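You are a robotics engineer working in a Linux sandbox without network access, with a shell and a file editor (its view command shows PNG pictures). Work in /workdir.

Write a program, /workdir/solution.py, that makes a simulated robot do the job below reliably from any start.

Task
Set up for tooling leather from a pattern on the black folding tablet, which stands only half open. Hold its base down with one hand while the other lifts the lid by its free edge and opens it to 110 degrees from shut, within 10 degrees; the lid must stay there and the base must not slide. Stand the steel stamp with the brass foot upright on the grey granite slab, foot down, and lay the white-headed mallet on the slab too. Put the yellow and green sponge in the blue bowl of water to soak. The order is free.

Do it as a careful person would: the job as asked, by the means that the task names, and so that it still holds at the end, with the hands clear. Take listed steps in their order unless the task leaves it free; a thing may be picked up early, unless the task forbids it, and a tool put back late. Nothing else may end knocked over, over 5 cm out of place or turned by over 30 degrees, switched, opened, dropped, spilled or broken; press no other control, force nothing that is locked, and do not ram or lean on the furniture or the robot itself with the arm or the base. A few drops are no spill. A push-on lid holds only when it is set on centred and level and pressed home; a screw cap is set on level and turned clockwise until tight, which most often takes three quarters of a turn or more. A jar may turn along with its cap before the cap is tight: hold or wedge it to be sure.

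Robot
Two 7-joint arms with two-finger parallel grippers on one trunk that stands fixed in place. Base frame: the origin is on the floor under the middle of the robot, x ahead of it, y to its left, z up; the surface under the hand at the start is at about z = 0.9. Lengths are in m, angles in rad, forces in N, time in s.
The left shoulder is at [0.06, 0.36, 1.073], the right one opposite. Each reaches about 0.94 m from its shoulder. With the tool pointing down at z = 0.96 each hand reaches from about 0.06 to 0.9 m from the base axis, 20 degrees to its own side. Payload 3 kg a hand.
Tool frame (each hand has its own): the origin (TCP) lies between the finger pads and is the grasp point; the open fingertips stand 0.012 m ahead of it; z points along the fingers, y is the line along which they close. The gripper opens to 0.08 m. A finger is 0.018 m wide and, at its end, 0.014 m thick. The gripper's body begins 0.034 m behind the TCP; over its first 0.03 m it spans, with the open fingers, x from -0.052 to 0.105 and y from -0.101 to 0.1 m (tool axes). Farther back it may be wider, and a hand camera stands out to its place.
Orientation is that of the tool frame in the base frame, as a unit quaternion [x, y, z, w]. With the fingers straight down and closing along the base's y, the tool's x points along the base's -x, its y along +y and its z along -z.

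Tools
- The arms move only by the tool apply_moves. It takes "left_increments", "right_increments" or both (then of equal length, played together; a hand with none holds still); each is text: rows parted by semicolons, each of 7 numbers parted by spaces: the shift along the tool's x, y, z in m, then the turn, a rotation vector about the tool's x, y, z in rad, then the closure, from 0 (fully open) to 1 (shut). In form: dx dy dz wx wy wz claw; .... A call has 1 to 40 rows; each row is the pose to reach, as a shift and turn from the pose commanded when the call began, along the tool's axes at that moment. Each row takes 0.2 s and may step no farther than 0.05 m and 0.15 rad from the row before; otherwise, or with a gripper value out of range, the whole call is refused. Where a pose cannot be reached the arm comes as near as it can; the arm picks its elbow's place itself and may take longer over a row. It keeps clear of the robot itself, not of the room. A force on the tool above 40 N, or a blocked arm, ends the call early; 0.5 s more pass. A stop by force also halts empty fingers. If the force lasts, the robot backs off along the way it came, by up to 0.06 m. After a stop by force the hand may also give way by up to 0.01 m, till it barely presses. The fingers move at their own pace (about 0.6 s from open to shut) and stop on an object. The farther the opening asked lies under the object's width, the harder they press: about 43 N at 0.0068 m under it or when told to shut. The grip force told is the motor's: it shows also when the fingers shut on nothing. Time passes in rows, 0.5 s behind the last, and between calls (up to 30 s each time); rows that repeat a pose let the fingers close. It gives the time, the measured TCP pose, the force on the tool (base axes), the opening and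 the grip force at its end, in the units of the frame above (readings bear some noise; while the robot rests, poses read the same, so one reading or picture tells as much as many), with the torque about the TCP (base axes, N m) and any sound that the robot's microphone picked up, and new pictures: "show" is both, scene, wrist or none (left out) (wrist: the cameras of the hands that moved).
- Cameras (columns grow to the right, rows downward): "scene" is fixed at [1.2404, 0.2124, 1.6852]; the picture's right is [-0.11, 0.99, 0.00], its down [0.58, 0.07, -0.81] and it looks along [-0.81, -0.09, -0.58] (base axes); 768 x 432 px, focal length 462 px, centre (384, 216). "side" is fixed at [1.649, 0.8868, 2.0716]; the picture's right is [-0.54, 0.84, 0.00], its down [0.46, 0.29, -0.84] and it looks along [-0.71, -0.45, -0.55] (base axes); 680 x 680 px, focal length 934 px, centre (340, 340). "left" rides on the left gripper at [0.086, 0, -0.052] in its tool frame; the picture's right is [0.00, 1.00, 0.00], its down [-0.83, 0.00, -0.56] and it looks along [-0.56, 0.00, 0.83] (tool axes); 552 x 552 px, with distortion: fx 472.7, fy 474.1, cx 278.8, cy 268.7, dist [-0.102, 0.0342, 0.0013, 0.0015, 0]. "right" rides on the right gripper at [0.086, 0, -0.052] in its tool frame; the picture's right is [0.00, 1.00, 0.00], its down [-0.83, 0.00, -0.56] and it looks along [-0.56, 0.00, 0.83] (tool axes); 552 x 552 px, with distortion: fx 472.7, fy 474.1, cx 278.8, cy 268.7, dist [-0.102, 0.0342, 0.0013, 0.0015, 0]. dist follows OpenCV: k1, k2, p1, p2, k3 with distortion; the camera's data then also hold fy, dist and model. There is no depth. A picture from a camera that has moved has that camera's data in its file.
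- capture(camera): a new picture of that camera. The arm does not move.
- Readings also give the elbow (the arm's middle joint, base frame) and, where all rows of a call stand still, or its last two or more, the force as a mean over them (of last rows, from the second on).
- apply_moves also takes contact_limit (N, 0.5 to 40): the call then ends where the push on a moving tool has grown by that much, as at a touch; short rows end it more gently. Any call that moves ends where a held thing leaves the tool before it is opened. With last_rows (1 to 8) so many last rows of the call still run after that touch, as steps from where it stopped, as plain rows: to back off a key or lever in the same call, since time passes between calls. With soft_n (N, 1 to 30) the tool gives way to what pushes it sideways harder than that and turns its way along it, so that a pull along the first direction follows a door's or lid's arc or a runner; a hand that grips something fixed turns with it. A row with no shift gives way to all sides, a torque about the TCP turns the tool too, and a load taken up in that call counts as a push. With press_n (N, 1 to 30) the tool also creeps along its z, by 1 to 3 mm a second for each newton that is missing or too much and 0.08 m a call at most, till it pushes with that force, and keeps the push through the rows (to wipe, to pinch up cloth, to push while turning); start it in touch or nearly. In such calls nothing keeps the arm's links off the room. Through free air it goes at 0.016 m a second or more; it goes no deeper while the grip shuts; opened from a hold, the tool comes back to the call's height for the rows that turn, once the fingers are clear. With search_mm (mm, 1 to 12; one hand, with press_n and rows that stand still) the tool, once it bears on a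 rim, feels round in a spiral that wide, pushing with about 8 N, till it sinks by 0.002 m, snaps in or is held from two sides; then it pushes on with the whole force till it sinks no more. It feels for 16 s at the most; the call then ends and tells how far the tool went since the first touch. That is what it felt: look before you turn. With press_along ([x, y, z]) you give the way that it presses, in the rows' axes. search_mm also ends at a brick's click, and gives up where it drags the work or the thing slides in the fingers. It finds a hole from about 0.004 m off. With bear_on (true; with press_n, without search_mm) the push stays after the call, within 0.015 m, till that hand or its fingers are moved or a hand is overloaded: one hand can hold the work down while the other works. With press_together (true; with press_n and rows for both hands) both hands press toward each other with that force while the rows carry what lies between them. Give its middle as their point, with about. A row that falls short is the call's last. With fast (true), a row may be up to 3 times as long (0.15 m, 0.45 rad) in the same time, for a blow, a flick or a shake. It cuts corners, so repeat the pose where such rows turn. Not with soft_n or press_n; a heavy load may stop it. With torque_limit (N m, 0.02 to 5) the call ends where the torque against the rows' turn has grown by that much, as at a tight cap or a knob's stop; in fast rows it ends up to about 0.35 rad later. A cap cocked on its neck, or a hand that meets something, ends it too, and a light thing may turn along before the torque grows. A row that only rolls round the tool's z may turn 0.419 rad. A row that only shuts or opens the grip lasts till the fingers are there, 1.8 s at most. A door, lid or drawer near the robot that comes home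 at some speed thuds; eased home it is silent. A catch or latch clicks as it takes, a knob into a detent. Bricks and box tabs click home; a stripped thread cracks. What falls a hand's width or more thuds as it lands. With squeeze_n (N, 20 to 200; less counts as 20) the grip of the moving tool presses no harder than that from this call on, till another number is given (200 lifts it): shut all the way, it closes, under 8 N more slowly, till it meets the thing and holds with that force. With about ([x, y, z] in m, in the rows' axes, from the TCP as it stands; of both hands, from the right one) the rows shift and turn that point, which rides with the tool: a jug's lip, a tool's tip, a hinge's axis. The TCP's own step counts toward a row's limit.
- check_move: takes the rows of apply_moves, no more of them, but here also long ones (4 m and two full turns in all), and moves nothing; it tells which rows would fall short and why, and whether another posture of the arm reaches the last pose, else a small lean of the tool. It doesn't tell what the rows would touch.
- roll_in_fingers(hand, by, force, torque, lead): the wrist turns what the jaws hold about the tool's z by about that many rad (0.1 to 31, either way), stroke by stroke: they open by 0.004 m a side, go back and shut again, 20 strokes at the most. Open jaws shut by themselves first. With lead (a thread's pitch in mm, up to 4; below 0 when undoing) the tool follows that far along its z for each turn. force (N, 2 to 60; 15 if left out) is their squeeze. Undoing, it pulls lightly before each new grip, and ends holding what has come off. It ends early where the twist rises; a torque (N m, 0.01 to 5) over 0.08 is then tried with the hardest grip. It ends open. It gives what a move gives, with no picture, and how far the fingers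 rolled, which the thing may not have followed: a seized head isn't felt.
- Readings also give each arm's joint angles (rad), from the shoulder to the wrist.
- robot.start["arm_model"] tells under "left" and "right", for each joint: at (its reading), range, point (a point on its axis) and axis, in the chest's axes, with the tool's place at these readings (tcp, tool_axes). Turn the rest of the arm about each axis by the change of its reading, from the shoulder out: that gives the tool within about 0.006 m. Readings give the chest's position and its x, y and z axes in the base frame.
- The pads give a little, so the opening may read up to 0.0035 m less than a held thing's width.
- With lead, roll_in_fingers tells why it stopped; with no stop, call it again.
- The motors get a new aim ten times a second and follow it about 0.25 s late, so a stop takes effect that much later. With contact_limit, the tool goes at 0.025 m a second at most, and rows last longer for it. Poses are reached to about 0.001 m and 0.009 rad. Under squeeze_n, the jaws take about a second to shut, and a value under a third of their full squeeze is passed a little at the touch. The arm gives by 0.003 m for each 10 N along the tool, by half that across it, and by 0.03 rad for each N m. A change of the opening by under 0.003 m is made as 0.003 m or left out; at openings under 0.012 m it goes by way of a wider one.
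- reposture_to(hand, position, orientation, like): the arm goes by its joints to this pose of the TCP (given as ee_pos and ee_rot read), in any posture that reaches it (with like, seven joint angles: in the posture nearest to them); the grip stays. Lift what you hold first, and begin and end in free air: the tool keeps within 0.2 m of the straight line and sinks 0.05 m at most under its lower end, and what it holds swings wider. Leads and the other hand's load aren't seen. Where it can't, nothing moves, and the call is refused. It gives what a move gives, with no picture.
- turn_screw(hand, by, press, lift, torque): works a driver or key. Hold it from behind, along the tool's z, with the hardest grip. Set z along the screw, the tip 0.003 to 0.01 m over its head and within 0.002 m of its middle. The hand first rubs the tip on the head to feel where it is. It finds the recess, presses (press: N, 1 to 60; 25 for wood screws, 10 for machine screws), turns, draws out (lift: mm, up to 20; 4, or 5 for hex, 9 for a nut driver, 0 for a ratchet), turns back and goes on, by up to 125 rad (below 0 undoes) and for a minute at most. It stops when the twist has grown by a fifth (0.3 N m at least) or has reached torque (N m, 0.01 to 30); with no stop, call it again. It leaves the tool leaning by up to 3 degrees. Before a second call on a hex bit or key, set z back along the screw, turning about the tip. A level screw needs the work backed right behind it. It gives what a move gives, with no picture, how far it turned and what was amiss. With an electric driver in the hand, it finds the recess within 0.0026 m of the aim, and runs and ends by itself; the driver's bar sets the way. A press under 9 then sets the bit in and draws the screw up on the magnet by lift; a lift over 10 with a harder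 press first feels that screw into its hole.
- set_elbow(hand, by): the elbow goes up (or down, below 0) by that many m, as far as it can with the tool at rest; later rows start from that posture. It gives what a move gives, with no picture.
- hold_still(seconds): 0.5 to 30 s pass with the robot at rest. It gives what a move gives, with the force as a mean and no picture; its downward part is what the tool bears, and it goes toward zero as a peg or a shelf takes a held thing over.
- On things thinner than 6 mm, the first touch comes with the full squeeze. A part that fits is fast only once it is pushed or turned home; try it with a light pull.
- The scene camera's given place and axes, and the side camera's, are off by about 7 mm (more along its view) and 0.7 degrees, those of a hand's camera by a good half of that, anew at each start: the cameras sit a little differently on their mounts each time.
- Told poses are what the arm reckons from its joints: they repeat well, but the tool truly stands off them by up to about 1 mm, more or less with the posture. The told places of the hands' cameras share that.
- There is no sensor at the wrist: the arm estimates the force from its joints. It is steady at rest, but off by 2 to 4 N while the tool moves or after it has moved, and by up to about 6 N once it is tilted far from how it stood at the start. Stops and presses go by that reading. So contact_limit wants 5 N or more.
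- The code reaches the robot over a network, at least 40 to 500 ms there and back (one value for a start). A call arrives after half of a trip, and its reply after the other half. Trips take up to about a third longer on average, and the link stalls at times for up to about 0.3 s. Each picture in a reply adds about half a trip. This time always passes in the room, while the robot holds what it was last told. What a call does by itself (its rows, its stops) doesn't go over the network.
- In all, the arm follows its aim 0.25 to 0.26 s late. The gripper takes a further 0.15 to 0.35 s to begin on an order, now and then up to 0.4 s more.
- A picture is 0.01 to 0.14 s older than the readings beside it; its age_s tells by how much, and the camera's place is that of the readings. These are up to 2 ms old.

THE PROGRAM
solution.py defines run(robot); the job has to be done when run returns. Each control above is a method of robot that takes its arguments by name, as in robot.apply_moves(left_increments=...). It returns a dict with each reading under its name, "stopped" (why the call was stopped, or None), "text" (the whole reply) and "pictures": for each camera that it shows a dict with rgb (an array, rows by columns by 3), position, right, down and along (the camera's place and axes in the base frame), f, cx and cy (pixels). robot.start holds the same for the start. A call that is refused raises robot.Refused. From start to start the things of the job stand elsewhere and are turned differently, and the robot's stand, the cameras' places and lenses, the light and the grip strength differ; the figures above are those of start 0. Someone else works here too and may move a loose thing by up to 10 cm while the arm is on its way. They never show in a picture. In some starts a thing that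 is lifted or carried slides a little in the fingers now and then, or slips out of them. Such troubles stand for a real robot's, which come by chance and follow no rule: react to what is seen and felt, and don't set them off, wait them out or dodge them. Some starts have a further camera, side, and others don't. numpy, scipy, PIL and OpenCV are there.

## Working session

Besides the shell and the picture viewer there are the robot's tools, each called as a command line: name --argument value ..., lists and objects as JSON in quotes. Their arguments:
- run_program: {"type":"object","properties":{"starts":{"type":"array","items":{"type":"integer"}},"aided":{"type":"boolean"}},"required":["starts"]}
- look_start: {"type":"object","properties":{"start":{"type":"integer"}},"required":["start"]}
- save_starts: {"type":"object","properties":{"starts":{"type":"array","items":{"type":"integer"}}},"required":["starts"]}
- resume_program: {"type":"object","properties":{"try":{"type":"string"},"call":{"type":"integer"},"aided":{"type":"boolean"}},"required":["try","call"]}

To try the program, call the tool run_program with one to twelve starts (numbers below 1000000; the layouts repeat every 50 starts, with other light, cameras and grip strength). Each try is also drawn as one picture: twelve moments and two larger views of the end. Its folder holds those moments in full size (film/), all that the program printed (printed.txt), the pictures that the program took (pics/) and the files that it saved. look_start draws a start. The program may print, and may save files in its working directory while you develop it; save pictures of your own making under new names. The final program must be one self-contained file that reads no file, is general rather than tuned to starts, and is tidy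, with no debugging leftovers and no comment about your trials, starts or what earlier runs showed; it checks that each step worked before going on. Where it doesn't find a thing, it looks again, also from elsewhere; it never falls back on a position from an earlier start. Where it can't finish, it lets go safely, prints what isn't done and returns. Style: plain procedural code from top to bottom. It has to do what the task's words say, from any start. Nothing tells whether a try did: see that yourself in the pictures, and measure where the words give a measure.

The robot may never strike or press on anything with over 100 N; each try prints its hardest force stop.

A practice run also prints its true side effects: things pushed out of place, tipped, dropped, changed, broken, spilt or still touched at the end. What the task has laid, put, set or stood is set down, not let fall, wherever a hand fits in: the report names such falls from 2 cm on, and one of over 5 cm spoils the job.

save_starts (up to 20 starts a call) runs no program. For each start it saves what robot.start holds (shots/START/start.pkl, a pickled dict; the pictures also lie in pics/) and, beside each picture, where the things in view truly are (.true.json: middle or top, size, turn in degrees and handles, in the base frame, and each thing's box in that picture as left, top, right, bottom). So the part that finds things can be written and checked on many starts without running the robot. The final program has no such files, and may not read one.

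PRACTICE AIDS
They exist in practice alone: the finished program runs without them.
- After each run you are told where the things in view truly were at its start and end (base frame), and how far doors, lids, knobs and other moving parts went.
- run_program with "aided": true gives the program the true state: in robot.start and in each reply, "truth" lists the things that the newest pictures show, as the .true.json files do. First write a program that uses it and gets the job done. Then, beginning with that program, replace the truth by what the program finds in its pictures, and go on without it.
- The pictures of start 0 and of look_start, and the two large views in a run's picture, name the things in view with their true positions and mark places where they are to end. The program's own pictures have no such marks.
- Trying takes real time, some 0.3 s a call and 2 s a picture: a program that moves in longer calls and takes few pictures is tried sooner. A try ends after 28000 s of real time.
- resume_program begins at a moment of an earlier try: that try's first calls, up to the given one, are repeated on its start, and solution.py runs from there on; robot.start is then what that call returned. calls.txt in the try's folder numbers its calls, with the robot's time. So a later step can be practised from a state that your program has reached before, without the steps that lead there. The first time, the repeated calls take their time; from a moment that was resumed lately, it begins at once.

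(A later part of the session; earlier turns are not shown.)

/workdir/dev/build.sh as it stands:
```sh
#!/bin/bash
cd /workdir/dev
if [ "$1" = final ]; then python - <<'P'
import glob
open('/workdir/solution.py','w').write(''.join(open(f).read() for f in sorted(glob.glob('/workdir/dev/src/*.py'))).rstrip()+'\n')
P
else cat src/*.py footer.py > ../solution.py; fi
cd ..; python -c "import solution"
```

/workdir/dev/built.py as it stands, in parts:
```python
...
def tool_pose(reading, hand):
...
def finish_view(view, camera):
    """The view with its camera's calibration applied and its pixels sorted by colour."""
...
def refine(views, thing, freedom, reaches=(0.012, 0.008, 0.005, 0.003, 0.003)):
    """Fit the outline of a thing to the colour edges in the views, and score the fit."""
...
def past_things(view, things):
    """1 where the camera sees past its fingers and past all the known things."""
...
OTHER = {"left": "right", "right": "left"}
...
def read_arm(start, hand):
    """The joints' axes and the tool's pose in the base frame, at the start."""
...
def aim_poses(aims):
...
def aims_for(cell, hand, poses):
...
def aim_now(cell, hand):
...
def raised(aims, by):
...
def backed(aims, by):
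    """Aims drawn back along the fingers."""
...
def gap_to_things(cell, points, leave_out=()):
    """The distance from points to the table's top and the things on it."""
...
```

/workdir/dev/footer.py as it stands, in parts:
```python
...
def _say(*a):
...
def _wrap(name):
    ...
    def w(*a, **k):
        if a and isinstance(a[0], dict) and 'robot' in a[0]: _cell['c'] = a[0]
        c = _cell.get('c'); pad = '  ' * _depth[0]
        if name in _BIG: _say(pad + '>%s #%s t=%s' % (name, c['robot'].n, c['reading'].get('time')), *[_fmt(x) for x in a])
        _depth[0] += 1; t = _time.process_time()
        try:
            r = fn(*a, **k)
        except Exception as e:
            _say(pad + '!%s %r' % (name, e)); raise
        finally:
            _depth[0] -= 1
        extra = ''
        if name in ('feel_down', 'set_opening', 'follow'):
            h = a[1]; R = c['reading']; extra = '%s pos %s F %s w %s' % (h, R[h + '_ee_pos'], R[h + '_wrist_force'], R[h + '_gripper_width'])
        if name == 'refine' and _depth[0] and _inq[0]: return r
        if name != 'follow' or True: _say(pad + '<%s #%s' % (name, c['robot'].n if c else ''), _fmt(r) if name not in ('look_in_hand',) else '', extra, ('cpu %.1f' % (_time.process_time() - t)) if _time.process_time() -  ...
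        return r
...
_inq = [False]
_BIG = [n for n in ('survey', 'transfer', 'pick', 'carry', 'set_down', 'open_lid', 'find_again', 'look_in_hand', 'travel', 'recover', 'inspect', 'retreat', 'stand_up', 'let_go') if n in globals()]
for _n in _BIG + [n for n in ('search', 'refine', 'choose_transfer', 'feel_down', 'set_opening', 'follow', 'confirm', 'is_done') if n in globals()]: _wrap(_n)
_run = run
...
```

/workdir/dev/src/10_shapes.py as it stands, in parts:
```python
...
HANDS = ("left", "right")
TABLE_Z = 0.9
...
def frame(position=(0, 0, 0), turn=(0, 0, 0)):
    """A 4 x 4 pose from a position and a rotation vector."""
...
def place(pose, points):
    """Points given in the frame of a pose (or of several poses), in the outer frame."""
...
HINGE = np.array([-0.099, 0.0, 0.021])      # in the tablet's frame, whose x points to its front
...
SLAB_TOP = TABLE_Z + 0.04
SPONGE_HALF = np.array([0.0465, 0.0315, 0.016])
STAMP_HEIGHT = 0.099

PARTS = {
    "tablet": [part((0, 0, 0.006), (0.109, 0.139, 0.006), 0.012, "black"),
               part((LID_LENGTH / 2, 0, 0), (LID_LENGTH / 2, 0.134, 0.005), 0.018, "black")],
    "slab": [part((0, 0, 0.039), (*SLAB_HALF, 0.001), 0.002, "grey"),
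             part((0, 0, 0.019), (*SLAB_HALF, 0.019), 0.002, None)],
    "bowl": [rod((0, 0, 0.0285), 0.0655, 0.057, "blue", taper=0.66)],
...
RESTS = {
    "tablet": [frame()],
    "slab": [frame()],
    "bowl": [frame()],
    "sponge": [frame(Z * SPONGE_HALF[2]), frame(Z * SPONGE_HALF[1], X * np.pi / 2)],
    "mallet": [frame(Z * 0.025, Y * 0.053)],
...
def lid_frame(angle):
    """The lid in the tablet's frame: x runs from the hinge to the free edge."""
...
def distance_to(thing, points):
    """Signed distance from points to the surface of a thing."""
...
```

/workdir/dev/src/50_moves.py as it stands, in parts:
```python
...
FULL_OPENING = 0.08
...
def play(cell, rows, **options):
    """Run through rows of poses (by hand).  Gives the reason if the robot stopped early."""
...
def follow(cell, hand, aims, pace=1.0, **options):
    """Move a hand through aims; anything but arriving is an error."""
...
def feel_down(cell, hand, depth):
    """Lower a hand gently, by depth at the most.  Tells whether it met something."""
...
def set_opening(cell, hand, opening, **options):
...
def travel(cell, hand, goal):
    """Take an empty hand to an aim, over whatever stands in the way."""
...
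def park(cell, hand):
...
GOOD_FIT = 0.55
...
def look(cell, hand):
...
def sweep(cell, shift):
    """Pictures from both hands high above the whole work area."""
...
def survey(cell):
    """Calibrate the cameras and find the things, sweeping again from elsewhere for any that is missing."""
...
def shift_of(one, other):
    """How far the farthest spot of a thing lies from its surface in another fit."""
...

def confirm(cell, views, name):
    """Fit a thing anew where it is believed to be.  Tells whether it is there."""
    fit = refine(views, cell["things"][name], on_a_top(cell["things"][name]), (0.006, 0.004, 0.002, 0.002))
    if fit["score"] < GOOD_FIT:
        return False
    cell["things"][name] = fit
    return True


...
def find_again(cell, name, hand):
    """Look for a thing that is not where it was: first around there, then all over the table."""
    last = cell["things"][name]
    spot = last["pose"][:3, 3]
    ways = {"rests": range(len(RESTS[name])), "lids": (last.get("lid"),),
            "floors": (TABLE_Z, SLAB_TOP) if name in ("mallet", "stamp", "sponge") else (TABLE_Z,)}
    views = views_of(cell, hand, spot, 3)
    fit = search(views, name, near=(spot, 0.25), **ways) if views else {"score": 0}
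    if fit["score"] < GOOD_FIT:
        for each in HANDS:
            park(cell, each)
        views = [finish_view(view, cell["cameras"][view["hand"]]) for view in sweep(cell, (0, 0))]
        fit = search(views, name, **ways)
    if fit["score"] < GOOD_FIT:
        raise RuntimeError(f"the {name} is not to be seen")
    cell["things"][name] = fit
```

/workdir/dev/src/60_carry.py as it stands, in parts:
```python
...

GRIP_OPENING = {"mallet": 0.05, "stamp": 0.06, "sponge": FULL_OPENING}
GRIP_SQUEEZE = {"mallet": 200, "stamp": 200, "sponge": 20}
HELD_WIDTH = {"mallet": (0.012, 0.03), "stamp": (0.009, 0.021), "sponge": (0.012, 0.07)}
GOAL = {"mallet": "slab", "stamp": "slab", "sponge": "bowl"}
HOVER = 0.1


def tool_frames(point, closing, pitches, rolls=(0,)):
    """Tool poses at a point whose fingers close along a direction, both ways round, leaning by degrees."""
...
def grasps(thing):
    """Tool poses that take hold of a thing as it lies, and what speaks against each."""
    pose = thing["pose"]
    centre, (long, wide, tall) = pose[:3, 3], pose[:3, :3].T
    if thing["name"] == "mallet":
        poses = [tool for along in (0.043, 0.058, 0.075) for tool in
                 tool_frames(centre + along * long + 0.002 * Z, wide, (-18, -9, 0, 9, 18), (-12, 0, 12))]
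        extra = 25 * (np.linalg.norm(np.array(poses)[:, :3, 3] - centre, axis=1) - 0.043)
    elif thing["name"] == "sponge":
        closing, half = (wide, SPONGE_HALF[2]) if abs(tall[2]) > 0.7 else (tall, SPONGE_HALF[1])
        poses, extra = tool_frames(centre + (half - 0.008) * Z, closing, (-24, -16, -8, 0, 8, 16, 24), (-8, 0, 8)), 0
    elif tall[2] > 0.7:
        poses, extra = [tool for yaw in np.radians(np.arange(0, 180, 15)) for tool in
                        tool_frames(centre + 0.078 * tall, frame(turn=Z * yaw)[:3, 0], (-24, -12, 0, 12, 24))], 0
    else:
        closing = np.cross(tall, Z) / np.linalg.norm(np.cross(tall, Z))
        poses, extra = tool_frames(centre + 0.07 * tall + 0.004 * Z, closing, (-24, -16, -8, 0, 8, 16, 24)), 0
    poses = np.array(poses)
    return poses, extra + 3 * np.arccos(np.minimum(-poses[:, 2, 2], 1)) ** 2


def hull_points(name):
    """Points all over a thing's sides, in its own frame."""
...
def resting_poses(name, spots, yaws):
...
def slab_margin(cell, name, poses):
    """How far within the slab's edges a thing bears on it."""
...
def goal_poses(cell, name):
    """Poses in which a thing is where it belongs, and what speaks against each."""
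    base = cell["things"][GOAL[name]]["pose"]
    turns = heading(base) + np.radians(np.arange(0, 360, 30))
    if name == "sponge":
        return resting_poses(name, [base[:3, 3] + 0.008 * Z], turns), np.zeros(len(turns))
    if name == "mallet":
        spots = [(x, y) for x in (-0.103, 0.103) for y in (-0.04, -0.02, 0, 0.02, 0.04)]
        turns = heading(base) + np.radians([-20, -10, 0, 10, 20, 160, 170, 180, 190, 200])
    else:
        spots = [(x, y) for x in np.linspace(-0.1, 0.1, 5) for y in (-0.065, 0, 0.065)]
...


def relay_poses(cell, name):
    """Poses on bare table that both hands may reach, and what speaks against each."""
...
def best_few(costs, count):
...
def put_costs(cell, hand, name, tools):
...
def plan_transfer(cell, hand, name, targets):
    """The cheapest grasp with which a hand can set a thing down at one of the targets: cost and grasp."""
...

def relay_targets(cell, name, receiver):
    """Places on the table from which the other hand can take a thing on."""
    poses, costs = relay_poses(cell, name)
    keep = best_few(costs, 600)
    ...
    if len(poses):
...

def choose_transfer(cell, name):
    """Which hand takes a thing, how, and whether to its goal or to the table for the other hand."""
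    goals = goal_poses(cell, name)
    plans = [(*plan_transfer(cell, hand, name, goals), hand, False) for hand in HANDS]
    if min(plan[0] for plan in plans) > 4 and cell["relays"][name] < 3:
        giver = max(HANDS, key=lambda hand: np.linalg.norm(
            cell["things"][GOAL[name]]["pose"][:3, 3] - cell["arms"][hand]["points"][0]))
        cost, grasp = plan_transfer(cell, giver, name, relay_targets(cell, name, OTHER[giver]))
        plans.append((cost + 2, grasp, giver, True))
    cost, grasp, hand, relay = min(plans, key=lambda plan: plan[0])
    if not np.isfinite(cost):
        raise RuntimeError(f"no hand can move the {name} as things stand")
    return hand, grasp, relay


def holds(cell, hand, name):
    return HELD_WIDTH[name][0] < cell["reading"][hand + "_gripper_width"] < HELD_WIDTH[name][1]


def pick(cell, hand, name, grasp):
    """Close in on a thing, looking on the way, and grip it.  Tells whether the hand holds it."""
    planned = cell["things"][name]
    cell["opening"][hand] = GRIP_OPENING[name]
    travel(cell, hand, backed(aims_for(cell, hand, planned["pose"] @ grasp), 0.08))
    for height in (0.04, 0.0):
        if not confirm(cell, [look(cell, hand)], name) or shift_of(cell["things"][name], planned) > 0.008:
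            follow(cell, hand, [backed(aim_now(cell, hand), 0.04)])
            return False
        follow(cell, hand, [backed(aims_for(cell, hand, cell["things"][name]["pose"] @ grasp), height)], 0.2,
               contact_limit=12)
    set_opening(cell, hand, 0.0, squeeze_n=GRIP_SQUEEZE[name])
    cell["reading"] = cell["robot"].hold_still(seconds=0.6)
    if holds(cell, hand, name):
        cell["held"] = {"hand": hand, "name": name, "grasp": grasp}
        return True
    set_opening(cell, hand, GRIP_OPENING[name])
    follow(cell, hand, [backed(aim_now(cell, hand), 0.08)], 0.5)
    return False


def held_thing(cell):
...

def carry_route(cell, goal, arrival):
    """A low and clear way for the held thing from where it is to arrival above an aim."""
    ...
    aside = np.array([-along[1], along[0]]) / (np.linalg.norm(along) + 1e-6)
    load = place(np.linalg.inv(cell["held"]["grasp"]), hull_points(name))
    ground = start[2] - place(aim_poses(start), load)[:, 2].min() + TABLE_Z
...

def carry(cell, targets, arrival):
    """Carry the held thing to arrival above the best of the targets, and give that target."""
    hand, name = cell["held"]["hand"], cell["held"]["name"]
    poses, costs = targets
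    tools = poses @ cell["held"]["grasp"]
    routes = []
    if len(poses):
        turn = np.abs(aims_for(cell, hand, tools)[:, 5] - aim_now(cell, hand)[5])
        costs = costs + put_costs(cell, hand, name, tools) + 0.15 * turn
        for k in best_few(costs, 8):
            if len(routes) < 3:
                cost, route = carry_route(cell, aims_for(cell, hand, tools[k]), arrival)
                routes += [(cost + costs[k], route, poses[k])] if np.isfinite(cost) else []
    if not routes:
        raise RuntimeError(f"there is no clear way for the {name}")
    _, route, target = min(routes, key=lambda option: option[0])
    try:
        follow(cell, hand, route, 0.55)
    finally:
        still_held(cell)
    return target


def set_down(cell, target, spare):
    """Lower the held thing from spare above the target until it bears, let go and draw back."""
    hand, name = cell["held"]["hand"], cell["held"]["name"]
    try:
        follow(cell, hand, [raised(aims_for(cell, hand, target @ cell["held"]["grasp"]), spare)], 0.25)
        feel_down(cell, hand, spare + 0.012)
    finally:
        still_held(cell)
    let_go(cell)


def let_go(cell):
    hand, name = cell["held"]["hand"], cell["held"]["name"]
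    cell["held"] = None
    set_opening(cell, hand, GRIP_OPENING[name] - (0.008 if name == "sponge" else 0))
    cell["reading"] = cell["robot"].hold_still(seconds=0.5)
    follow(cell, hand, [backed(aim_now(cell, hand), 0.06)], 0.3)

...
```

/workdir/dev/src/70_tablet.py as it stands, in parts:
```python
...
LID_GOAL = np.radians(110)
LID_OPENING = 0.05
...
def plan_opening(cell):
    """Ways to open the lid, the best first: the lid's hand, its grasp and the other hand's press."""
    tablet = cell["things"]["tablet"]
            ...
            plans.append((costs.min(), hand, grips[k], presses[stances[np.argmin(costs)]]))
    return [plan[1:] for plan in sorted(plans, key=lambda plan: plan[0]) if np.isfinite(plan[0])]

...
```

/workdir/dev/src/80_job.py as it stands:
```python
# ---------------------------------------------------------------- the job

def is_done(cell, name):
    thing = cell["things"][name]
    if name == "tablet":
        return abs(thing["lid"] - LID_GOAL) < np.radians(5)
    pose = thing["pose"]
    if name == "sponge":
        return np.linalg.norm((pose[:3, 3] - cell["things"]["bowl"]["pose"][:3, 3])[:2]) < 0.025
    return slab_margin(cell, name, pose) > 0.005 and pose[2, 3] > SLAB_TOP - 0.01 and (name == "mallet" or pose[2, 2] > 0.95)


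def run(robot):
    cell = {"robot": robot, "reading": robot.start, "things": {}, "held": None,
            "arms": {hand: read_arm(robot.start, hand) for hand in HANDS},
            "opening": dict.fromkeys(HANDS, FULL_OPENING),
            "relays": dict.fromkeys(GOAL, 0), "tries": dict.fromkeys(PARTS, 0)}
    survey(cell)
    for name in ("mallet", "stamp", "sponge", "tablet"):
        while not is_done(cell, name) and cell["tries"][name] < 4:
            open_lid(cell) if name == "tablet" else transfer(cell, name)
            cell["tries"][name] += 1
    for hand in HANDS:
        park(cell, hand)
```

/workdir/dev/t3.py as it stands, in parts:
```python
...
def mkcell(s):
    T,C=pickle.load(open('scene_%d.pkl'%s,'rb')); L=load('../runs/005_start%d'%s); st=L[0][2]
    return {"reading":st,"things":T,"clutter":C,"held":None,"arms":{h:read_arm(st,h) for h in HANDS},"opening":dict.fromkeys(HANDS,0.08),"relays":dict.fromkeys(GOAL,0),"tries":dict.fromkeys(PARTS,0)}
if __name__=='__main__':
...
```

View /workdir/dev/m.png

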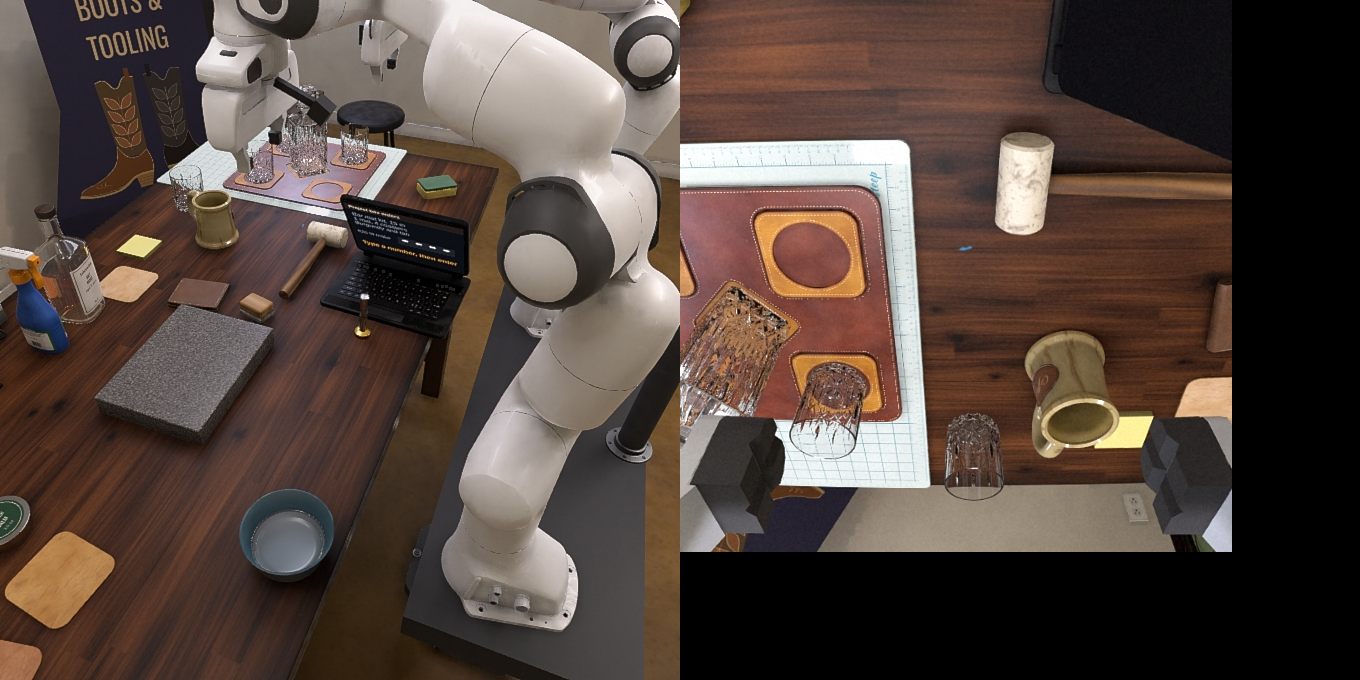

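```bash
cd /workdir/dev; python - <<'EOF'
import re
p='src/60_carry.py'; s=open(p).read()
s=s.replace('''GRIP_OPENING = {"mallet": 0.05, "stamp": 0.06, "sponge": FULL_OPENING}
GRIP_SQUEEZE = {"mallet": 200, "stamp": 200, "sponge": 20}
HELD_WIDTH = {"mallet": (0.012, 0.03), "stamp": (0.009, 0.021), "sponge": (0.012, 0.07)}
GOAL = {"mallet": "slab", "stamp": "slab", "sponge": "bowl"}
HOVER = 0.1
''','''GOAL = {"mallet": "slab", "stamp": "slab", "sponge": "bowl"}
GRIP_OPENING = {"mallet": 0.05, "stamp": 0.06, "sponge": FULL_OPENING}
HELD_WIDTH = {"mallet": (0.012, 0.03), "stamp": (0.009, 0.021), "sponge": (0.01, 0.07)}
OPENING_IN_BOWL = 0.068
''')
s=s.replace("centre + (half - 0.008) * Z","centre + (half - 0.003) * Z")
s=s.replace("resting_poses(name, [base[:3, 3] + 0.008 * Z], turns)","resting_poses(name, [base[:3, 3] + SPONGE_SEAT * Z], turns)")
s=s.replace("(-18, -9, 0, 9, 18), (-12, 0, 12))]","(-18, -9, 0, 9, 18), (-20, -10, 0, 10, 20))]")
s=s.replace("closing, (-24, -16, -8, 0, 8, 16, 24)), 0\n    poses","closing, np.arange(-40, 41, 8)), 0\n    poses")
a=s.index("def choose_transfer"); b=s.index("def carry_route")
s=s[:a]+'''def choose_transfer(cell, name):
    """Which hand takes a thing, how, and whether to the table for a new grip: cost, hand, grasp, relay."""
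    goals = goal_poses(cell, name)
    plans = [(*plan_transfer(cell, hand, name, goals), hand, False) for hand in HANDS]
    if min(plan[0] for plan in plans) > 4:
        targets = relay_targets(cell, name)
        for hand in HANDS:
            cost, grasp = plan_transfer(cell, hand, name, targets)
            plans.append((cost + 2 + 3 * cell["relays"][name], grasp, hand, True))
    cost, grasp, hand, relay = min(plans, key=lambda plan: plan[0])
    return cost, hand, grasp, relay


def holds(cell, hand, name):
    low, high = HELD_WIDTH[name]
    return low < cell["reading"][hand + "_gripper_width"] < high and cell["reading"][hand + "_grip_force"] > 2


def pick(cell, hand, name, grasp):
    """Close in on a thing, looking on the way, and grip it."""
    planned = cell["things"][name]
    cell["opening"][hand] = GRIP_OPENING[name]
    travel(cell, hand, backed(aims_for(cell, hand, planned["pose"] @ grasp), 0.08))
    for height in (0.04, 0.0):
        if not confirm(cell, [look(cell, hand)], name) or shift_of(cell["things"][name], planned) > 0.008:
            raise RuntimeError(f"the {name} is no longer where it was")
        follow(cell, hand, [backed(aims_for(cell, hand, cell["things"][name]["pose"] @ grasp), height)], 0.2,
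               contact_limit=10)
    if name == "sponge":
        set_opening(cell, hand, 2 * np.abs(grasp[:3, 1]) @ SPONGE_HALF - 0.018, squeeze_n=20)
    else:
        set_opening(cell, hand, 0.0, squeeze_n=200)
    view = look(cell, hand)
    if not holds(cell, hand, name):
        set_opening(cell, hand, GRIP_OPENING[name])
        raise RuntimeError(f"the fingers missed the {name}")
    seat = np.linalg.inv(grasp)
    cell["held"] = {"hand": hand, "name": name, "seat": seat, "seen": seen_in_hand(view, name, seat)[0]}


def seen_in_hand(view, name, seat):
    """A held thing's pose in the tool frame as the picture shows it, and the score of that fit."""
    freedom = view["tool"], np.array([0.01, 0.001, 0.01, 0, 0.15, 0, 0])
    fit = refine([view], {"name": name, "pose": view["tool"] @ seat}, freedom, (0.012, 0.008, 0.005, 0.003, 0.002, 0.002))
    return np.linalg.inv(view["tool"]) @ fit["pose"], fit["score"]


def still_held(cell):
    """Keep track of the held thing's place; if it has left the fingers, that is where to look for it."""
    hand, name, seat = (cell["held"][key] for key in ("hand", "name", "seat"))
    cell["things"][name] = {"name": name, "pose": tool_pose(cell["reading"], hand) @ seat}
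    if not holds(cell, hand, name):
        cell["held"] = None
        cell["things"][name] = settled(cell, name)
        raise RuntimeError(f"the {name} slipped from the fingers")


def look_in_hand(cell):
    """Follow any sliding of the thing between the fingers.  Gives the view with the thing masked out."""
    held = cell["held"]
    view = look(cell, held["hand"])
    seen, score = seen_in_hand(view, held["name"], held["seen"])
    if score > 0.3:
        held["seat"], held["seen"] = seen @ np.linalg.inv(held["seen"]) @ held["seat"], seen
    still_held(cell)
    return dict(view, valid=past_things(view, {held["name"]: cell["things"][held["name"]]}))


def move_held(cell, aims, pace):
    try:
        follow(cell, cell["held"]["hand"], aims, pace)
    finally:
        still_held(cell)


def held_aims(cell, poses):
    """The aims that bring the held thing to poses."""
    return aims_for(cell, cell["held"]["hand"], poses @ np.linalg.inv(cell["held"]["seat"]))


'''+s[b:]
s=s.replace('load = place(np.linalg.inv(cell["held"]["grasp"]), hull_points(name))','load = place(cell["held"]["seat"], hull_points(name))')
s=s.replace('''def relay_targets(cell, name, receiver):
    """Places on the table from which the other hand can take a thing on."""
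''','''def relay_targets(cell, name):
    """Places on the table from which the hand nearest to its goal can take a thing on."""
    receiver = min(HANDS, key=lambda hand: np.linalg.norm(
        cell["things"][GOAL[name]]["pose"][:3, 3] - cell["arms"][hand]["points"][0]))
''')
a=s.index("def carry(cell")
s=s[:a]+'''def carry(cell, targets, arrival):
    """Carry the held thing to arrival above the best of the targets, and give that target."""
    hand, name = cell["held"]["hand"], cell["held"]["name"]
    poses, costs = targets
    routes = []
    if len(poses):
        aims = held_aims(cell, poses)
        costs = costs + put_costs(cell, hand, name, aim_poses(aims)) + 0.15 * np.abs(aims[:, 5] - aim_now(cell, hand)[5])
        for k in best_few(costs, 10):
            if len(routes) < 3:
                cost, route = carry_route(cell, aims[k], arrival)
                routes += [(cost + costs[k], route, poses[k])] if np.isfinite(cost) else []
    if not routes:
        raise RuntimeError(f"there is no clear way for the {name}")
    _, route, target = min(routes, key=lambda option: option[0])
    move_held(cell, route, 0.55)
    return target


def set_down(cell, target, in_bowl=False):
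    """Lower the held thing onto the target until it bears, let go and draw back."""
    hand, name = cell["held"]["hand"], cell["held"]["name"]
    aim = held_aims(cell, target)
    move_held(cell, [raised(aim, aim_now(cell, hand)[2] - aim[2]), raised(aim, 0.02)], 0.25)
    try:
        feel_down(cell, hand, 0.02 if in_bowl else 0.028 if name == "sponge" else 0.04)
    finally:
        still_held(cell)
    let_go(cell, OPENING_IN_BOWL if in_bowl else GRIP_OPENING[name])


def let_go(cell, opening):
    """Open the hand, though not so far that the fingers press outward on anything, and draw it back."""
    hand, name = cell["held"]["hand"], cell["held"]["name"]
    cell["held"] = None
    cell["things"][name] = settled(cell, name)
    reached = set_opening(cell, hand, opening)
    if reached < opening - 0.002:
        set_opening(cell, hand, reached - 0.004)
    follow(cell, hand, [backed(aim_now(cell, hand), 0.06)], 0.25)


def transfer(cell, name, plan):
    """Bring a thing to its goal, or to a place on the table where it can be gripped anew."""
    hand, grasp, relay = plan
    in_bowl = name == "sponge" and not relay
    park(cell, OTHER[hand])
    pick(cell, hand, name, grasp)
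    move_held(cell, [raised(aim_now(cell, hand), 0.025)], 0.2)
    look_in_hand(cell)
    cell["relays"][name] += relay
    target = carry(cell, relay_targets(cell, name) if relay else goal_poses(cell, name), 0.075 if in_bowl else 0.035)
    view = look_in_hand(cell)
    if in_bowl:
        if not confirm(cell, [view], "bowl"):
            find_again(cell, "bowl", OTHER[hand])
            target = carry(cell, goal_poses(cell, name), 0.075)
        target[:2, 3] = cell["things"]["bowl"]["pose"][:2, 3]
    set_down(cell, target, in_bowl)
    if not confirm(cell, [look(cell, hand)], name):
        find_again(cell, name, hand)


def put_aside(cell):
    """Set the held thing down on the nearest free spot, or failing that where it is."""
    hand, name = cell["held"]["hand"], cell["held"]["name"]
    try:
        poses, costs = relay_poses(cell, name)
        costs = costs + 10 * np.linalg.norm(poses[:, :3, 3] - cell["things"][name]["pose"][:3, 3], axis=1)
        keep = best_few(costs, 200)
        set_down(cell, carry(cell, (poses[keep], costs[keep]), 0.035))
    except RuntimeError:
        if cell["held"]:
            feel_down(cell, hand, aim_now(cell, hand)[2] - TABLE_Z - 0.015)
            let_go(cell, GRIP_OPENING[name])


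'''
open(p,'w').write(s)

p='src/10_shapes.py'; s=open(p).read()
s=s.replace("STAMP_HEIGHT = 0.099\n","SPONGE_SEAT = 0.014                         # how high above the table the bowl bears the sponge\n")
open(p,'w').write(s)

p='src/50_moves.py'; s=open(p).read()
s=s.replace('''def confirm(cell, views, name):''','''def settled(cell, name):
    """A thing come to rest straight below where it is, the way it would rest most readily."""
    pose = cell["things"][name]["pose"]
    spot = pose[:3, 3] * [1, 1, 0] + Z * TABLE_Z
    if name != GOAL[name] and distance_to(cell["things"]["slab"], spot + 0.01 * Z) < 0:
        spot[2] = SLAB_TOP
    elif distance_to(cell["things"]["bowl"], spot + 0.01 * Z) < -0.005:
        spot[2] += SPONGE_SEAT
    rest = max(RESTS[name], key=lambda rest: abs(rest[2, :3] @ pose[2, :3]))
    turn = pose[:3, :3] @ rest[:3, :3].T
    return {"name": name, "pose": frame(spot, Z * np.arctan2(turn[1, 0] - turn[0, 1], turn[0, 0] + turn[1, 1])) @ rest}


def confirm(cell, views, name):'''.replace("name != GOAL[name] and ",""))
s=s.replace('''    if fit["score"] < GOOD_FIT:
        return False
    cell["things"][name] = fit
    return True''','''    if fit["score"] < 0.45:
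        return False
    cell["things"][name] = fit
    return True''')
s=s.replace('''    ways = {"rests": range(len(RESTS[name])), "lids": (last.get("lid"),),
            "floors": (TABLE_Z, SLAB_TOP) if name in ("mallet", "stamp", "sponge") else (TABLE_Z,)}''','''    floors = {"mallet": (SLAB_TOP,), "stamp": (SLAB_TOP,), "sponge": (SLAB_TOP, TABLE_Z + SPONGE_SEAT)}
    ways = {"rests": range(len(RESTS[name])), "lids": (last.get("lid"),), "floors": (TABLE_Z, *floors.get(name, ()))}''')
open(p,'w').write(s)

p='src/70_tablet.py'; s=open(p).read()
a=s.index("    return [plan[1:] for plan in sorted")
s=s[:a]+'''    plans = sorted((plan for plan in plans if np.isfinite(plan[0])), key=lambda plan: plan[0])
    return plans[min(cell["troubles"]["tablet"] ** 2, len(plans) - 1)] if plans else (np.inf,)


def hold_base(cell, holder, press):
    """Set the shut fingertips on the palm rest and keep pressing."""
    follow(cell, holder, [backed(aims_for(cell, holder, cell["things"]["tablet"]["pose"] @ press), 0.012)], 0.25)
    if not feel_down(cell, holder, 0.02):
        raise RuntimeError("the tablet's base was not felt")
    tool = tool_pose(cell["reading"], holder)
    play(cell, {holder: np.array([tool] * 8)}, press_n=18, press_along=(-tool[2, :3]).round(4).tolist(), bear_on=True)


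def swing_lid(cell, hand, grip):
    """Pinch the lid's free edge and lead it round the hinge."""
    tablet = cell["things"]["tablet"]
    follow(cell, hand, [aims_for(cell, hand, tablet["pose"] @ lid_frame(tablet["lid"]) @ grip)], 0.2, contact_limit=10)
    set_opening(cell, hand, 0.0, squeeze_n=20)
    try:
        cell["reading"] = cell["robot"].hold_still(seconds=0.6)
        if not 0.003 < cell["reading"][hand + "_gripper_width"] < 0.02:
            raise RuntimeError("the fingers missed the lid")
        on_lid = np.linalg.inv(tablet["pose"] @ lid_frame(tablet["lid"])) @ tool_pose(cell["reading"], hand)
        angles = np.linspace(tablet["lid"], LID_GOAL, int(abs(LID_GOAL - tablet["lid"]) / 0.03) + 2)[1:]
        stopped = play(cell, {hand: np.array([tablet["pose"] @ lid_frame(angle) @ on_lid for angle in angles])})
        edge = place(np.linalg.inv(tablet["pose"]), tool_pose(cell["reading"], hand)[None, :3, 3])[0] - HINGE
        tablet["lid"] = np.arctan2(edge[2], edge[0])
        if stopped:
            raise RuntimeError(f"the lid did not swing freely: {stopped}")
    finally:
        set_opening(cell, hand, LID_OPENING)


def open_lid(cell, plan):
    """Hold the base down with one hand and swing the lid open with the other."""
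    hand, grip, press = plan
    holder = OTHER[hand]
    planned = cell["things"]["tablet"]
    park(cell, hand)
    cell["opening"].update({holder: 0.0, hand: LID_OPENING})
    travel(cell, holder, backed(aims_for(cell, holder, planned["pose"] @ press), 0.07))
    travel(cell, hand, backed(aims_for(cell, hand, planned["pose"] @ lid_frame(planned["lid"]) @ grip), 0.06))
    views = [look(cell, each) for each in HANDS]
    if not confirm(cell, views, "tablet") or shift_of(cell["things"]["tablet"], planned) > 0.008:
        raise RuntimeError("the tablet is no longer where it was")
    hold_base(cell, holder, press)
    swing_lid(cell, hand, grip)
    for each in (hand, holder):
        follow(cell, each, [backed(aim_now(cell, each), 0.06)], 0.4)


'''
s=s.replace('"""Ways to open the lid, the best first: the lid\'s hand, its grasp and the other hand\'s press."""','"""A way to open the lid (another one after trouble): cost, the lid\'s hand, its grasp, the other hand\'s press."""')
open(p,'w').write(s)

open('src/80_job.py','w').write('''# ---------------------------------------------------------------- the job

STEPS = {"mallet": "the mallet is not on the slab", "stamp": "the stamp does not stand on the slab",
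         "sponge": "the sponge is not in the bowl", "tablet": "the tablet is not open to 110 degrees"}


def is_done(cell, name):
    if name not in cell["things"] or GOAL.get(name, name) not in cell["things"]:
        return False
    thing = cell["things"][name]
    pose = thing["pose"]
    if name == "tablet":
        return abs(thing["lid"] - LID_GOAL) < np.radians(5)
    if name == "sponge":
        return np.linalg.norm((pose[:3, 3] - cell["things"]["bowl"]["pose"][:3, 3])[:2]) < 0.025
    return slab_margin(cell, name, pose) > 0.005 and pose[2, 3] > SLAB_TOP - 0.01 and (name == "mallet" or pose[2, 2] > 0.95)


def next_step(cell):
    """The first step still to do that has room enough, or else the least cramped: its name and plan."""
    best = (np.inf, None, None)
    for name in sorted(STEPS, key=lambda name: cell["troubles"][name] // 3):
        if not is_done(cell, name) and cell["troubles"][name] < 7 and best[0] > 5:
            cost, *plan = plan_opening(cell) if name == "tablet" else choose_transfer(cell, name)
            best = min(best, (cost, name, plan), key=lambda step: step[0])
    return best[1:]


def get_clear(cell):
    """Set down whatever is held, draw the hands back from what is near them and park them."""
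    if cell["held"]:
        put_aside(cell)
    by_height = sorted(HANDS, key=lambda hand: -aim_now(cell, hand)[2])
    for hand in by_height:
        if gap_to_things(cell, aim_now(cell, hand)[:3]) < 0.04:
            follow(cell, hand, [backed(aim_now(cell, hand), 0.06)], 0.3)
    for hand in by_height:
        park(cell, hand)


def inspect(cell):
    """Look at every thing afresh."""
    get_clear(cell)
    cell["opening"].update(dict.fromkeys(HANDS, FULL_OPENING))
    views = [finish_view(view, cell["cameras"][view["hand"]]) for view in sweep(cell, (0, 0))]
    for name in PARTS:
        if not confirm(cell, views, name):
            find_again(cell, name, "left")


def run(robot):
    cell = {"robot": robot, "reading": robot.start, "things": {}, "held": None,
            "arms": {hand: read_arm(robot.start, hand) for hand in HANDS},
            "opening": dict.fromkeys(HANDS, FULL_OPENING),
            "relays": dict.fromkeys(GOAL, 0), "troubles": dict.fromkeys(STEPS, 0)}
    survey(cell)
    inspected = False
    for _ in range(25):
        name, plan = next_step(cell)
        if name is None and inspected:
            break
        inspected = name is None
        try:
            if name is None:
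                inspect(cell)
            elif name == "tablet":
                open_lid(cell, plan)
            else:
                transfer(cell, name, plan)
        except (RuntimeError, robot.Refused) as trouble:
            print(trouble)
            cell["troubles"][name] += 1
            get_clear(cell)
            find_again(cell, name, plan[0])
    get_clear(cell)
    for name, complaint in STEPS.items():
        if not is_done(cell, name):
            print("Not done:", complaint)
''')
p='footer.py'; s=open(p).read()
s=s.replace("'recover', 'inspect', 'retreat', 'stand_up', 'let_go')","'get_clear', 'inspect', 'put_aside', 'hold_base', 'swing_lid', 'let_go')").replace("'confirm', 'is_done')","'plan_opening', 'seen_in_hand')")
s=s.replace("extra = '%s pos %s F %s w %s' % (h, R[h + '_ee_pos'], R[h + '_wrist_force'], R[h + '_gripper_width'])","extra = '%s %s F%s w%s g%s' % (h[0], R[h + '_ee_pos'], R[h + '_wrist_force'], R[h + '_gripper_width'], R[h + '_grip_force'])")
s=s.replace("if name != 'follow' or True: _say(","if name not in _BIG or name == 'carry': _say(")
open(p,'w').write(s)
EOF
./build.sh; sed -i 's/"tries":dict.fromkeys(PARTS,0)/"troubles":dict.fromkeys(PARTS,0)/' t3.py
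```

```text
(no output)
```

run_program --starts '[0,2,3,17]' --aided true

```text
start 0: the program ran to its end; ended at 390 s after 210 calls; force stops 0; side effects: none; picture: runs/007_start0/film.png
truly, at the start (base frame, m): keyboard tablet middle [0.4, -0.1, 0.913], turned -90.0 degrees; tablet lid middle [0.359, -0.1, 1.02], turned to 59.8 degrees (shut 0.0, open 126.0); rosette stamp middle [0.498, 0.124, 0.949], turned -2.0 degrees; granite tooling slab top [0.655, 0.275, 0.94], turned -90.0 degrees; tooling mallet middle [0.617, -0.171, 0.919], turned -67.0 degrees; casing sponge middle [0.298, -0.46, 0.916]; casing bowl middle [0.513, 0.534, 0.929], turned -172.0 degrees; command key middle [0.46, -0.152, 0.913], slid to -0.0 (shut 0.0, open 0.002); alt key middle [0.46, -0.171, 0.913], slid to -0.0 (shut 0.0, open 0.002); control key middle [0.46, -0.188, 0.913], slid to -0.0 (shut 0.0, open 0.002); function key middle [0.46, -0.205, 0.913], slid to -0.0 (shut 0.0, open 0.002); x key middle [0.442, -0.154, 0.913], slid to -0.0 (shut 0.0, open 0.002); space key middle [0.46, -0.099, 0.913], slid to -0.0 (shut 0.0, open 0.002); c key middle [0.442, -0.136, 0.913], slid to -0.0 (shut 0.0, open 0.002); z key middle [0.442, -0.171, 0.913], slid to -0.0 (shut 0.0, open 0.002); v key middle [0.442, -0.119, 0.913], slid to -0.0 (shut 0.0, open 0.002)
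truly, at the end (base frame, m): keyboard tablet middle [0.4, -0.1, 0.913], turned -90.0 degrees; tablet lid middle [0.359, -0.1, 1.02], turned to 59.8 degrees (shut 0.0, open 126.0); rosette stamp middle [0.718, 0.374, 0.989], turned 5.0 degrees; granite tooling slab top [0.655, 0.275, 0.94], turned -90.0 degrees; tooling mallet middle [0.596, 0.276, 0.959], turned -81.0 degrees; casing sponge middle [0.513, 0.534, 0.941]; casing bowl middle [0.513, 0.534, 0.929], turned -172.0 degrees; crystal stopper middle [0.782, -0.572, 1.107], turned -47.0 degrees; leather coaster middle [0.68, -0.467, 0.911], turned -90.0 degrees; crystal decanter middle [0.782, -0.572, 1.002], turned -47.0 degrees; cut glass tumbler middle [0.678, -0.674, 0.958], turned -69.0 degrees; function key middle [0.46, -0.205, 0.913], slid to -0.0 (shut 0.0, open 0.002); control key middle [0.46, -0.188, 0.913], slid to -0.0 (shut 0.0, open 0.002); leather bar mat middle [0.784, -0.571, 0.908], turned -90.0 degrees; shift key middle [0.442, -0.197, 0.913], slid to -0.0 (shut 0.0, open 0.002)
truly, parts that move: tablet lid turns from 0 (shut) to 126 (open) degrees: 59.8 at the start, 59.8 to 59.8 on the way, 59.8 at the end; command key slides from 0 (shut) to 2 (open) mm: -0 at the start, -0 to -0 on the way, -0 at the end; alt key slides from 0 (shut) to 2 (open) mm: -0 at the start, -0 to -0 on the way, -0 at the end; control key slides from 0 (shut) to 2 (open) mm: -0 at the start, -0 to -0 on the way, -0 at the end; function key slides from 0 (shut) to 2 (open) mm: -0 at the start, -0 to -0 on the way, -0 at the end; x key slides from 0 (shut) to 2 (open) mm: -0 at the start, -0 to -0 on the way, -0 at the end; space key slides from 0 (shut) to 2 (open) mm: -0 at the start, -0 to -0 on the way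, -0 at the end; c key slides from 0 (shut) to 2 (open) mm: -0 at the start, -0 to -0 on the way, -0 at the end
the mallet slipped from the fingers
the right hand did not arrive: stopped in row 3 (left hand): the arm was blocked (arm near the other arm); the commanded pose is now the measured one
the sponge is not to be seen
ile "solution.py", line 773, in park
    travel(cell, hand, goal)
    ~~~~~~^^^^^^^^^^^^^^^^^^
  File "solution.py", line 1442, in w
    r = fn(*a, **k)
  File "solution.py", line 760, in travel
    raise RuntimeError(f"the {hand} hand has no clear way")
RuntimeError: the left hand has no clear way

start 2: the program ran to its end; ended at 272 s after 138 calls; force stops 0; side effects: none; picture: runs/007_start2/film.png
truly, at the start (base frame, m): keyboard tablet middle [0.381, -0.13, 0.913], turned 106.0 degrees; tablet lid middle [0.42, -0.119, 1.02], turned to 59.8 degrees (shut 0.0, open 126.0); rosette stamp middle [0.493, 0.177, 0.949], turned -119.0 degrees; granite tooling slab top [0.655, 0.275, 0.94], turned -90.0 degrees; tooling mallet middle [0.645, -0.146, 0.919], turned -98.0 degrees; casing sponge middle [0.428, -0.402, 0.916]; casing bowl middle [0.412, 0.54, 0.929], turned -135.0 degrees; next key middle [0.418, -0.155, 0.913], slid to -0.0 (shut 0.0, open 0.002); play key middle [0.414, -0.139, 0.913], slid to -0.0 (shut 0.0, open 0.002); granite tooling slab middle [0.655, 0.275, 0.92], turned -90.0 degrees; mute key middle [0.423, -0.172, 0.913], slid to -0.0 (shut 0.0, open 0.002); back key middle [0.409, -0.122, 0.913], slid to -0.0 (shut 0.0, open 0.002); quiet key middle [0.428, -0.189, 0.913], slid to -0.0 (shut 0.0, open 0.002); nine key middle [0.402, -0.158, 0.913], slid to -0.0 (shut 0.0, open 0.002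); zero key middle [0.407, -0.174, 0.913], slid to -0.0 (shut 0.0, open 0.002); eight key middle [0.397, -0.141, 0.913], slid to -0.0 (shut 0.0, open 0.002)
truly, at the end (base frame, m): keyboard tablet middle [0.381, -0.13, 0.913], turned 106.0 degrees; tablet lid middle [0.42, -0.119, 1.02], turned to 59.8 degrees (shut 0.0, open 126.0); rosette stamp middle [0.651, 0.174, 0.989], turned -111.0 degrees; granite tooling slab top [0.655, 0.275, 0.94], turned -90.0 degrees; tooling mallet middle [0.645, -0.146, 0.919], turned -98.0 degrees; casing sponge middle [0.401, 0.18, 0.916]; casing bowl middle [0.412, 0.54, 0.929], turned -135.0 degrees; one key middle [0.364, -0.025, 0.913], slid to -0.0 (shut 0.0, open 0.002); tab key middle [0.347, -0.032, 0.913], slid to -0.0 (shut 0.0, open 0.002); two key middle [0.369, -0.042, 0.913], slid to -0.0 (shut 0.0, open 0.002); caps key middle [0.33, -0.04, 0.913], slid to -0.0 (shut 0.0, open 0.002); q key middle [0.352, -0.05, 0.913], slid to -0.0 (shut 0.0, open 0.002); three key middle [0.374, -0.059, 0.913], slid to -0.0 (shut 0.0, open 0.002); shift key middle [0.314, -0.049, 0.913], slid to -0.0 (shut 0.0, open 0.002); a key middle [0.336, -0.06, 0.913], slid to -0.0 (shut 0.0, open 0.002); function key middle [0.294, -0.045, 0.913], slid to -0.0 (shut 0.0, open 0.002)
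truly, parts that move: tablet lid turns from 0 (shut) to 126 (open) degrees: 59.8 at the start, 59.8 to 59.8 on the way, 59.8 at the end; next key slides from 0 (shut) to 2 (open) mm: -0 at the start, -0 to -0 on the way, -0 at the end; play key slides from 0 (shut) to 2 (open) mm: -0 at the start, -0 to -0 on the way, -0 at the end; mute key slides from 0 (shut) to 2 (open) mm: -0 at the start, -0 to -0 on the way, -0 at the end; back key slides from 0 (shut) to 2 (open) mm: -0 at the start, -0 to -0 on the way, -0 at the end; quiet key slides from 0 (shut) to 2 (open) mm: -0 at the start, -0 to -0 on the way, -0 at the end; nine key slides from 0 (shut) to 2 (open) mm: -0 at the start, -0 to -0 on the way, -0 at the end; zero key slides from 0 (shut) to 2 (open) mm: -0 at the start, -0 to -0 on the way, -0 at the end
the mallet is no longer where it was
the mallet is no longer where it was
the mallet is no longer where it was
the right hand has no clear way
le "solution.py", line 773, in park
    travel(cell, hand, goal)
    ~~~~~~^^^^^^^^^^^^^^^^^^
  File "solution.py", line 1442, in w
    r = fn(*a, **k)
  File "solution.py", line 760, in travel
    raise RuntimeError(f"the {hand} hand has no clear way")
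RuntimeError: the right hand has no clear way

start 3: the program ran to its end; ended at 301 s after 151 calls; force stops 0; side effects: none; picture: runs/007_start3/film.png
truly, at the start (base frame, m): keyboard tablet middle [0.37, -0.109, 0.913], turned -3.0 degrees; tablet lid middle [0.368, -0.15, 1.02], turned to 59.8 degrees (shut 0.0, open 126.0); rosette stamp middle [0.395, 0.046, 0.949], turned -65.0 degrees; granite tooling slab top [0.655, 0.275, 0.94], turned -90.0 degrees; tooling mallet middle [0.59, -0.131, 0.919], turned -91.0 degrees; casing sponge middle [0.404, -0.588, 0.916]; casing bowl middle [0.336, 0.531, 0.929], turned 146.0 degrees; two key middle [0.457, -0.126, 0.913], slid to -0.0 (shut 0.0, open 0.002); three key middle [0.44, -0.125, 0.913], slid to -0.0 (shut 0.0, open 0.002); four key middle [0.423, -0.124, 0.913], slid to -0.0 (shut 0.0, open 0.002); tab key middle [0.474, -0.109, 0.913], slid to -0.0 (shut 0.0, open 0.002); five key middle [0.406, -0.124, 0.913], slid to -0.0 (shut 0.0, open 0.002); q key middle [0.455, -0.108, 0.913], slid to -0.0 (shut 0.0, open 0.002); w key middle [0.437, -0.107, 0.913], slid to -0.0 (shut 0.0, open 0.002); six key middle [0.388, -0.123, 0.913], slid to -0.0 (shut 0.0, open 0.002); e key middle [0.42, -0.106, 0.913], slid to -0.0 (shut 0.0, open 0.002)
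truly, at the end (base frame, m): keyboard tablet middle [0.37, -0.109, 0.913], turned -3.0 degrees; tablet lid middle [0.368, -0.15, 1.02], turned to 59.8 degrees (shut 0.0, open 126.0); rosette stamp middle [0.588, 0.175, 0.989], turned -33.0 degrees; granite tooling slab top [0.655, 0.275, 0.94], turned -90.0 degrees; tooling mallet middle [0.59, -0.131, 0.919], turned -91.0 degrees; casing sponge middle [0.336, 0.531, 0.942]; casing bowl middle [0.336, 0.531, 0.929], turned 146.0 degrees; crystal stopper middle [0.782, -0.572, 1.107], turned -47.0 degrees; leather coaster middle [0.68, -0.467, 0.911], turned -90.0 degrees; crystal decanter middle [0.782, -0.572, 1.002], turned -47.0 degrees; cut glass tumbler middle [0.678, -0.674, 0.958], turned -69.0 degrees; leather bar mat middle [0.784, -0.571, 0.908], turned -90.0 degrees
truly, parts that move: tablet lid turns from 0 (shut) to 126 (open) degrees: 59.8 at the start, 59.8 to 59.8 on the way, 59.8 at the end; two key slides from 0 (shut) to 2 (open) mm: -0 at the start, -0 to -0 on the way, -0 at the end; three key slides from 0 (shut) to 2 (open) mm: -0 at the start, -0 to -0 on the way, -0 at the end; four key slides from 0 (shut) to 2 (open) mm: -0 at the start, -0 to -0 on the way, -0 at the end; tab key slides from 0 (shut) to 2 (open) mm: -0 at the start, -0 to -0 on the way, -0 at the end; five key slides from 0 (shut) to 2 (open) mm: -0 at the start, -0 to -0 on the way, -0 at the end; q key slides from 0 (shut) to 2 (open) mm: -0 at the start, -0 to -0 on the way, -0 at the end; w key slides from 0 (shut) to 2 (open) mm: -0 at the start, -0 to -0 on the way, -0 at the end
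the sponge is not to be seen
le "solution.py", line 773, in park
    travel(cell, hand, goal)
    ~~~~~~^^^^^^^^^^^^^^^^^^
  File "solution.py", line 1442, in w
    r = fn(*a, **k)
  File "solution.py", line 760, in travel
    raise RuntimeError(f"the {hand} hand has no clear way")
RuntimeError: the right hand has no clear way

start 17: the program ran to its end; ended at 494 s after 285 calls; force stops 0; side effects: none; picture: runs/007_start17/film.png
truly, at the start (base frame, m): keyboard tablet middle [0.478, 0.017, 0.913], turned 82.0 degrees; tablet lid middle [0.519, 0.011, 1.02], turned to 59.8 degrees (shut 0.0, open 126.0); rosette stamp middle [0.394, 0.36, 0.949], turned 40.0 degrees; granite tooling slab top [0.755, 0.375, 0.94], turned -90.0 degrees; tooling mallet middle [0.715, -0.085, 0.919], turned -94.0 degrees; casing sponge middle [0.564, -0.509, 0.916]; casing bowl middle [0.523, 0.453, 0.929], turned -59.0 degrees; delete key middle [0.476, -0.087, 0.913], slid to -0.0 (shut 0.0, open 0.002); equals key middle [0.478, -0.068, 0.913], slid to -0.0 (shut 0.0, open 0.002); open bracket key middle [0.46, -0.069, 0.913], slid to -0.0 (shut 0.0, open 0.002); close bracket key middle [0.458, -0.086, 0.913], slid to -0.0 (shut 0.0, open 0.002); minus key middle [0.481, -0.051, 0.913], slid to -0.0 (shut 0.0, open 0.002); p key middle [0.462, -0.052, 0.913], slid to -0.0 (shut 0.0, open 0.002); enter key middle [0.44, -0.077, 0.913], slid to -0.0 (shut 0.0, open 0.002); semicolon key middle [0.444, -0.054, 0.913], slid to -0.0 (shut 0.0, open 0.002); mute key middle [0.499, -0.039, 0.913], slid to -0.0 (shut 0.0, open 0.002)
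truly, at the end (base frame, m): keyboard tablet middle [0.48, 0.017, 0.913], turned 82.0 degrees; tablet lid middle [0.616, -0.002, 1.029], turned to 109.9 degrees (shut 0.0, open 126.0); rosette stamp middle [0.688, 0.375, 0.989], turned 42.0 degrees; granite tooling slab top [0.755, 0.375, 0.94], turned -90.0 degrees; tooling mallet middle [0.793, 0.375, 0.959], turned -100.0 degrees; casing sponge middle [0.522, 0.454, 0.942]; casing bowl middle [0.523, 0.453, 0.929], turned -59.0 degrees; crystal stopper middle [0.882, -0.472, 1.107], turned -47.0 degrees; cut glass tumbler middle [0.778, -0.574, 0.958], turned -69.0 degrees; leather coaster middle [0.781, -0.367, 0.911], turned -90.0 degrees; crystal decanter middle [0.882, -0.472, 1.002], turned -47.0 degrees; leather coaster middle [0.781, -0.575, 0.911], turned -90.0 degrees
truly, parts that move: tablet lid turns from 0 (shut) to 126 (open) degrees: 59.8 at the start, 59.6 to 109.9 on the way, 109.9 at the end; delete key slides from 0 (shut) to 2 (open) mm: -0 at the start, -0 to -0 on the way, -0 at the end; equals key slides from 0 (shut) to 2 (open) mm: -0 at the start, -0 to -0 on the way, -0 at the end; open bracket key slides from 0 (shut) to 2 (open) mm: -0 at the start, -0 to -0 on the way, -0 at the end; close bracket key slides from 0 (shut) to 2 (open) mm: -0 at the start, -0 to -0 on the way, -0 at the end; minus key slides from 0 (shut) to 2 (open) mm: -0 at the start, -0 to -0 on the way, -0 at the end; p key slides from 0 (shut) to 2 (open) mm: -0 at the start, -0 to -0 on the way, -0 at the end; enter key slides from 0 (shut) to 2 (open) mm: -0 at the start, -0 to -0 on the way, -0 at the end
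the sponge is not to be seen
ile "solution.py", line 773, in park
    travel(cell, hand, goal)
    ~~~~~~^^^^^^^^^^^^^^^^^^
  File "solution.py", line 1442, in w
    r = fn(*a, **k)
  File "solution.py", line 760, in travel
    raise RuntimeError(f"the {hand} hand has no clear way")
RuntimeError: the left hand has no clear way
```

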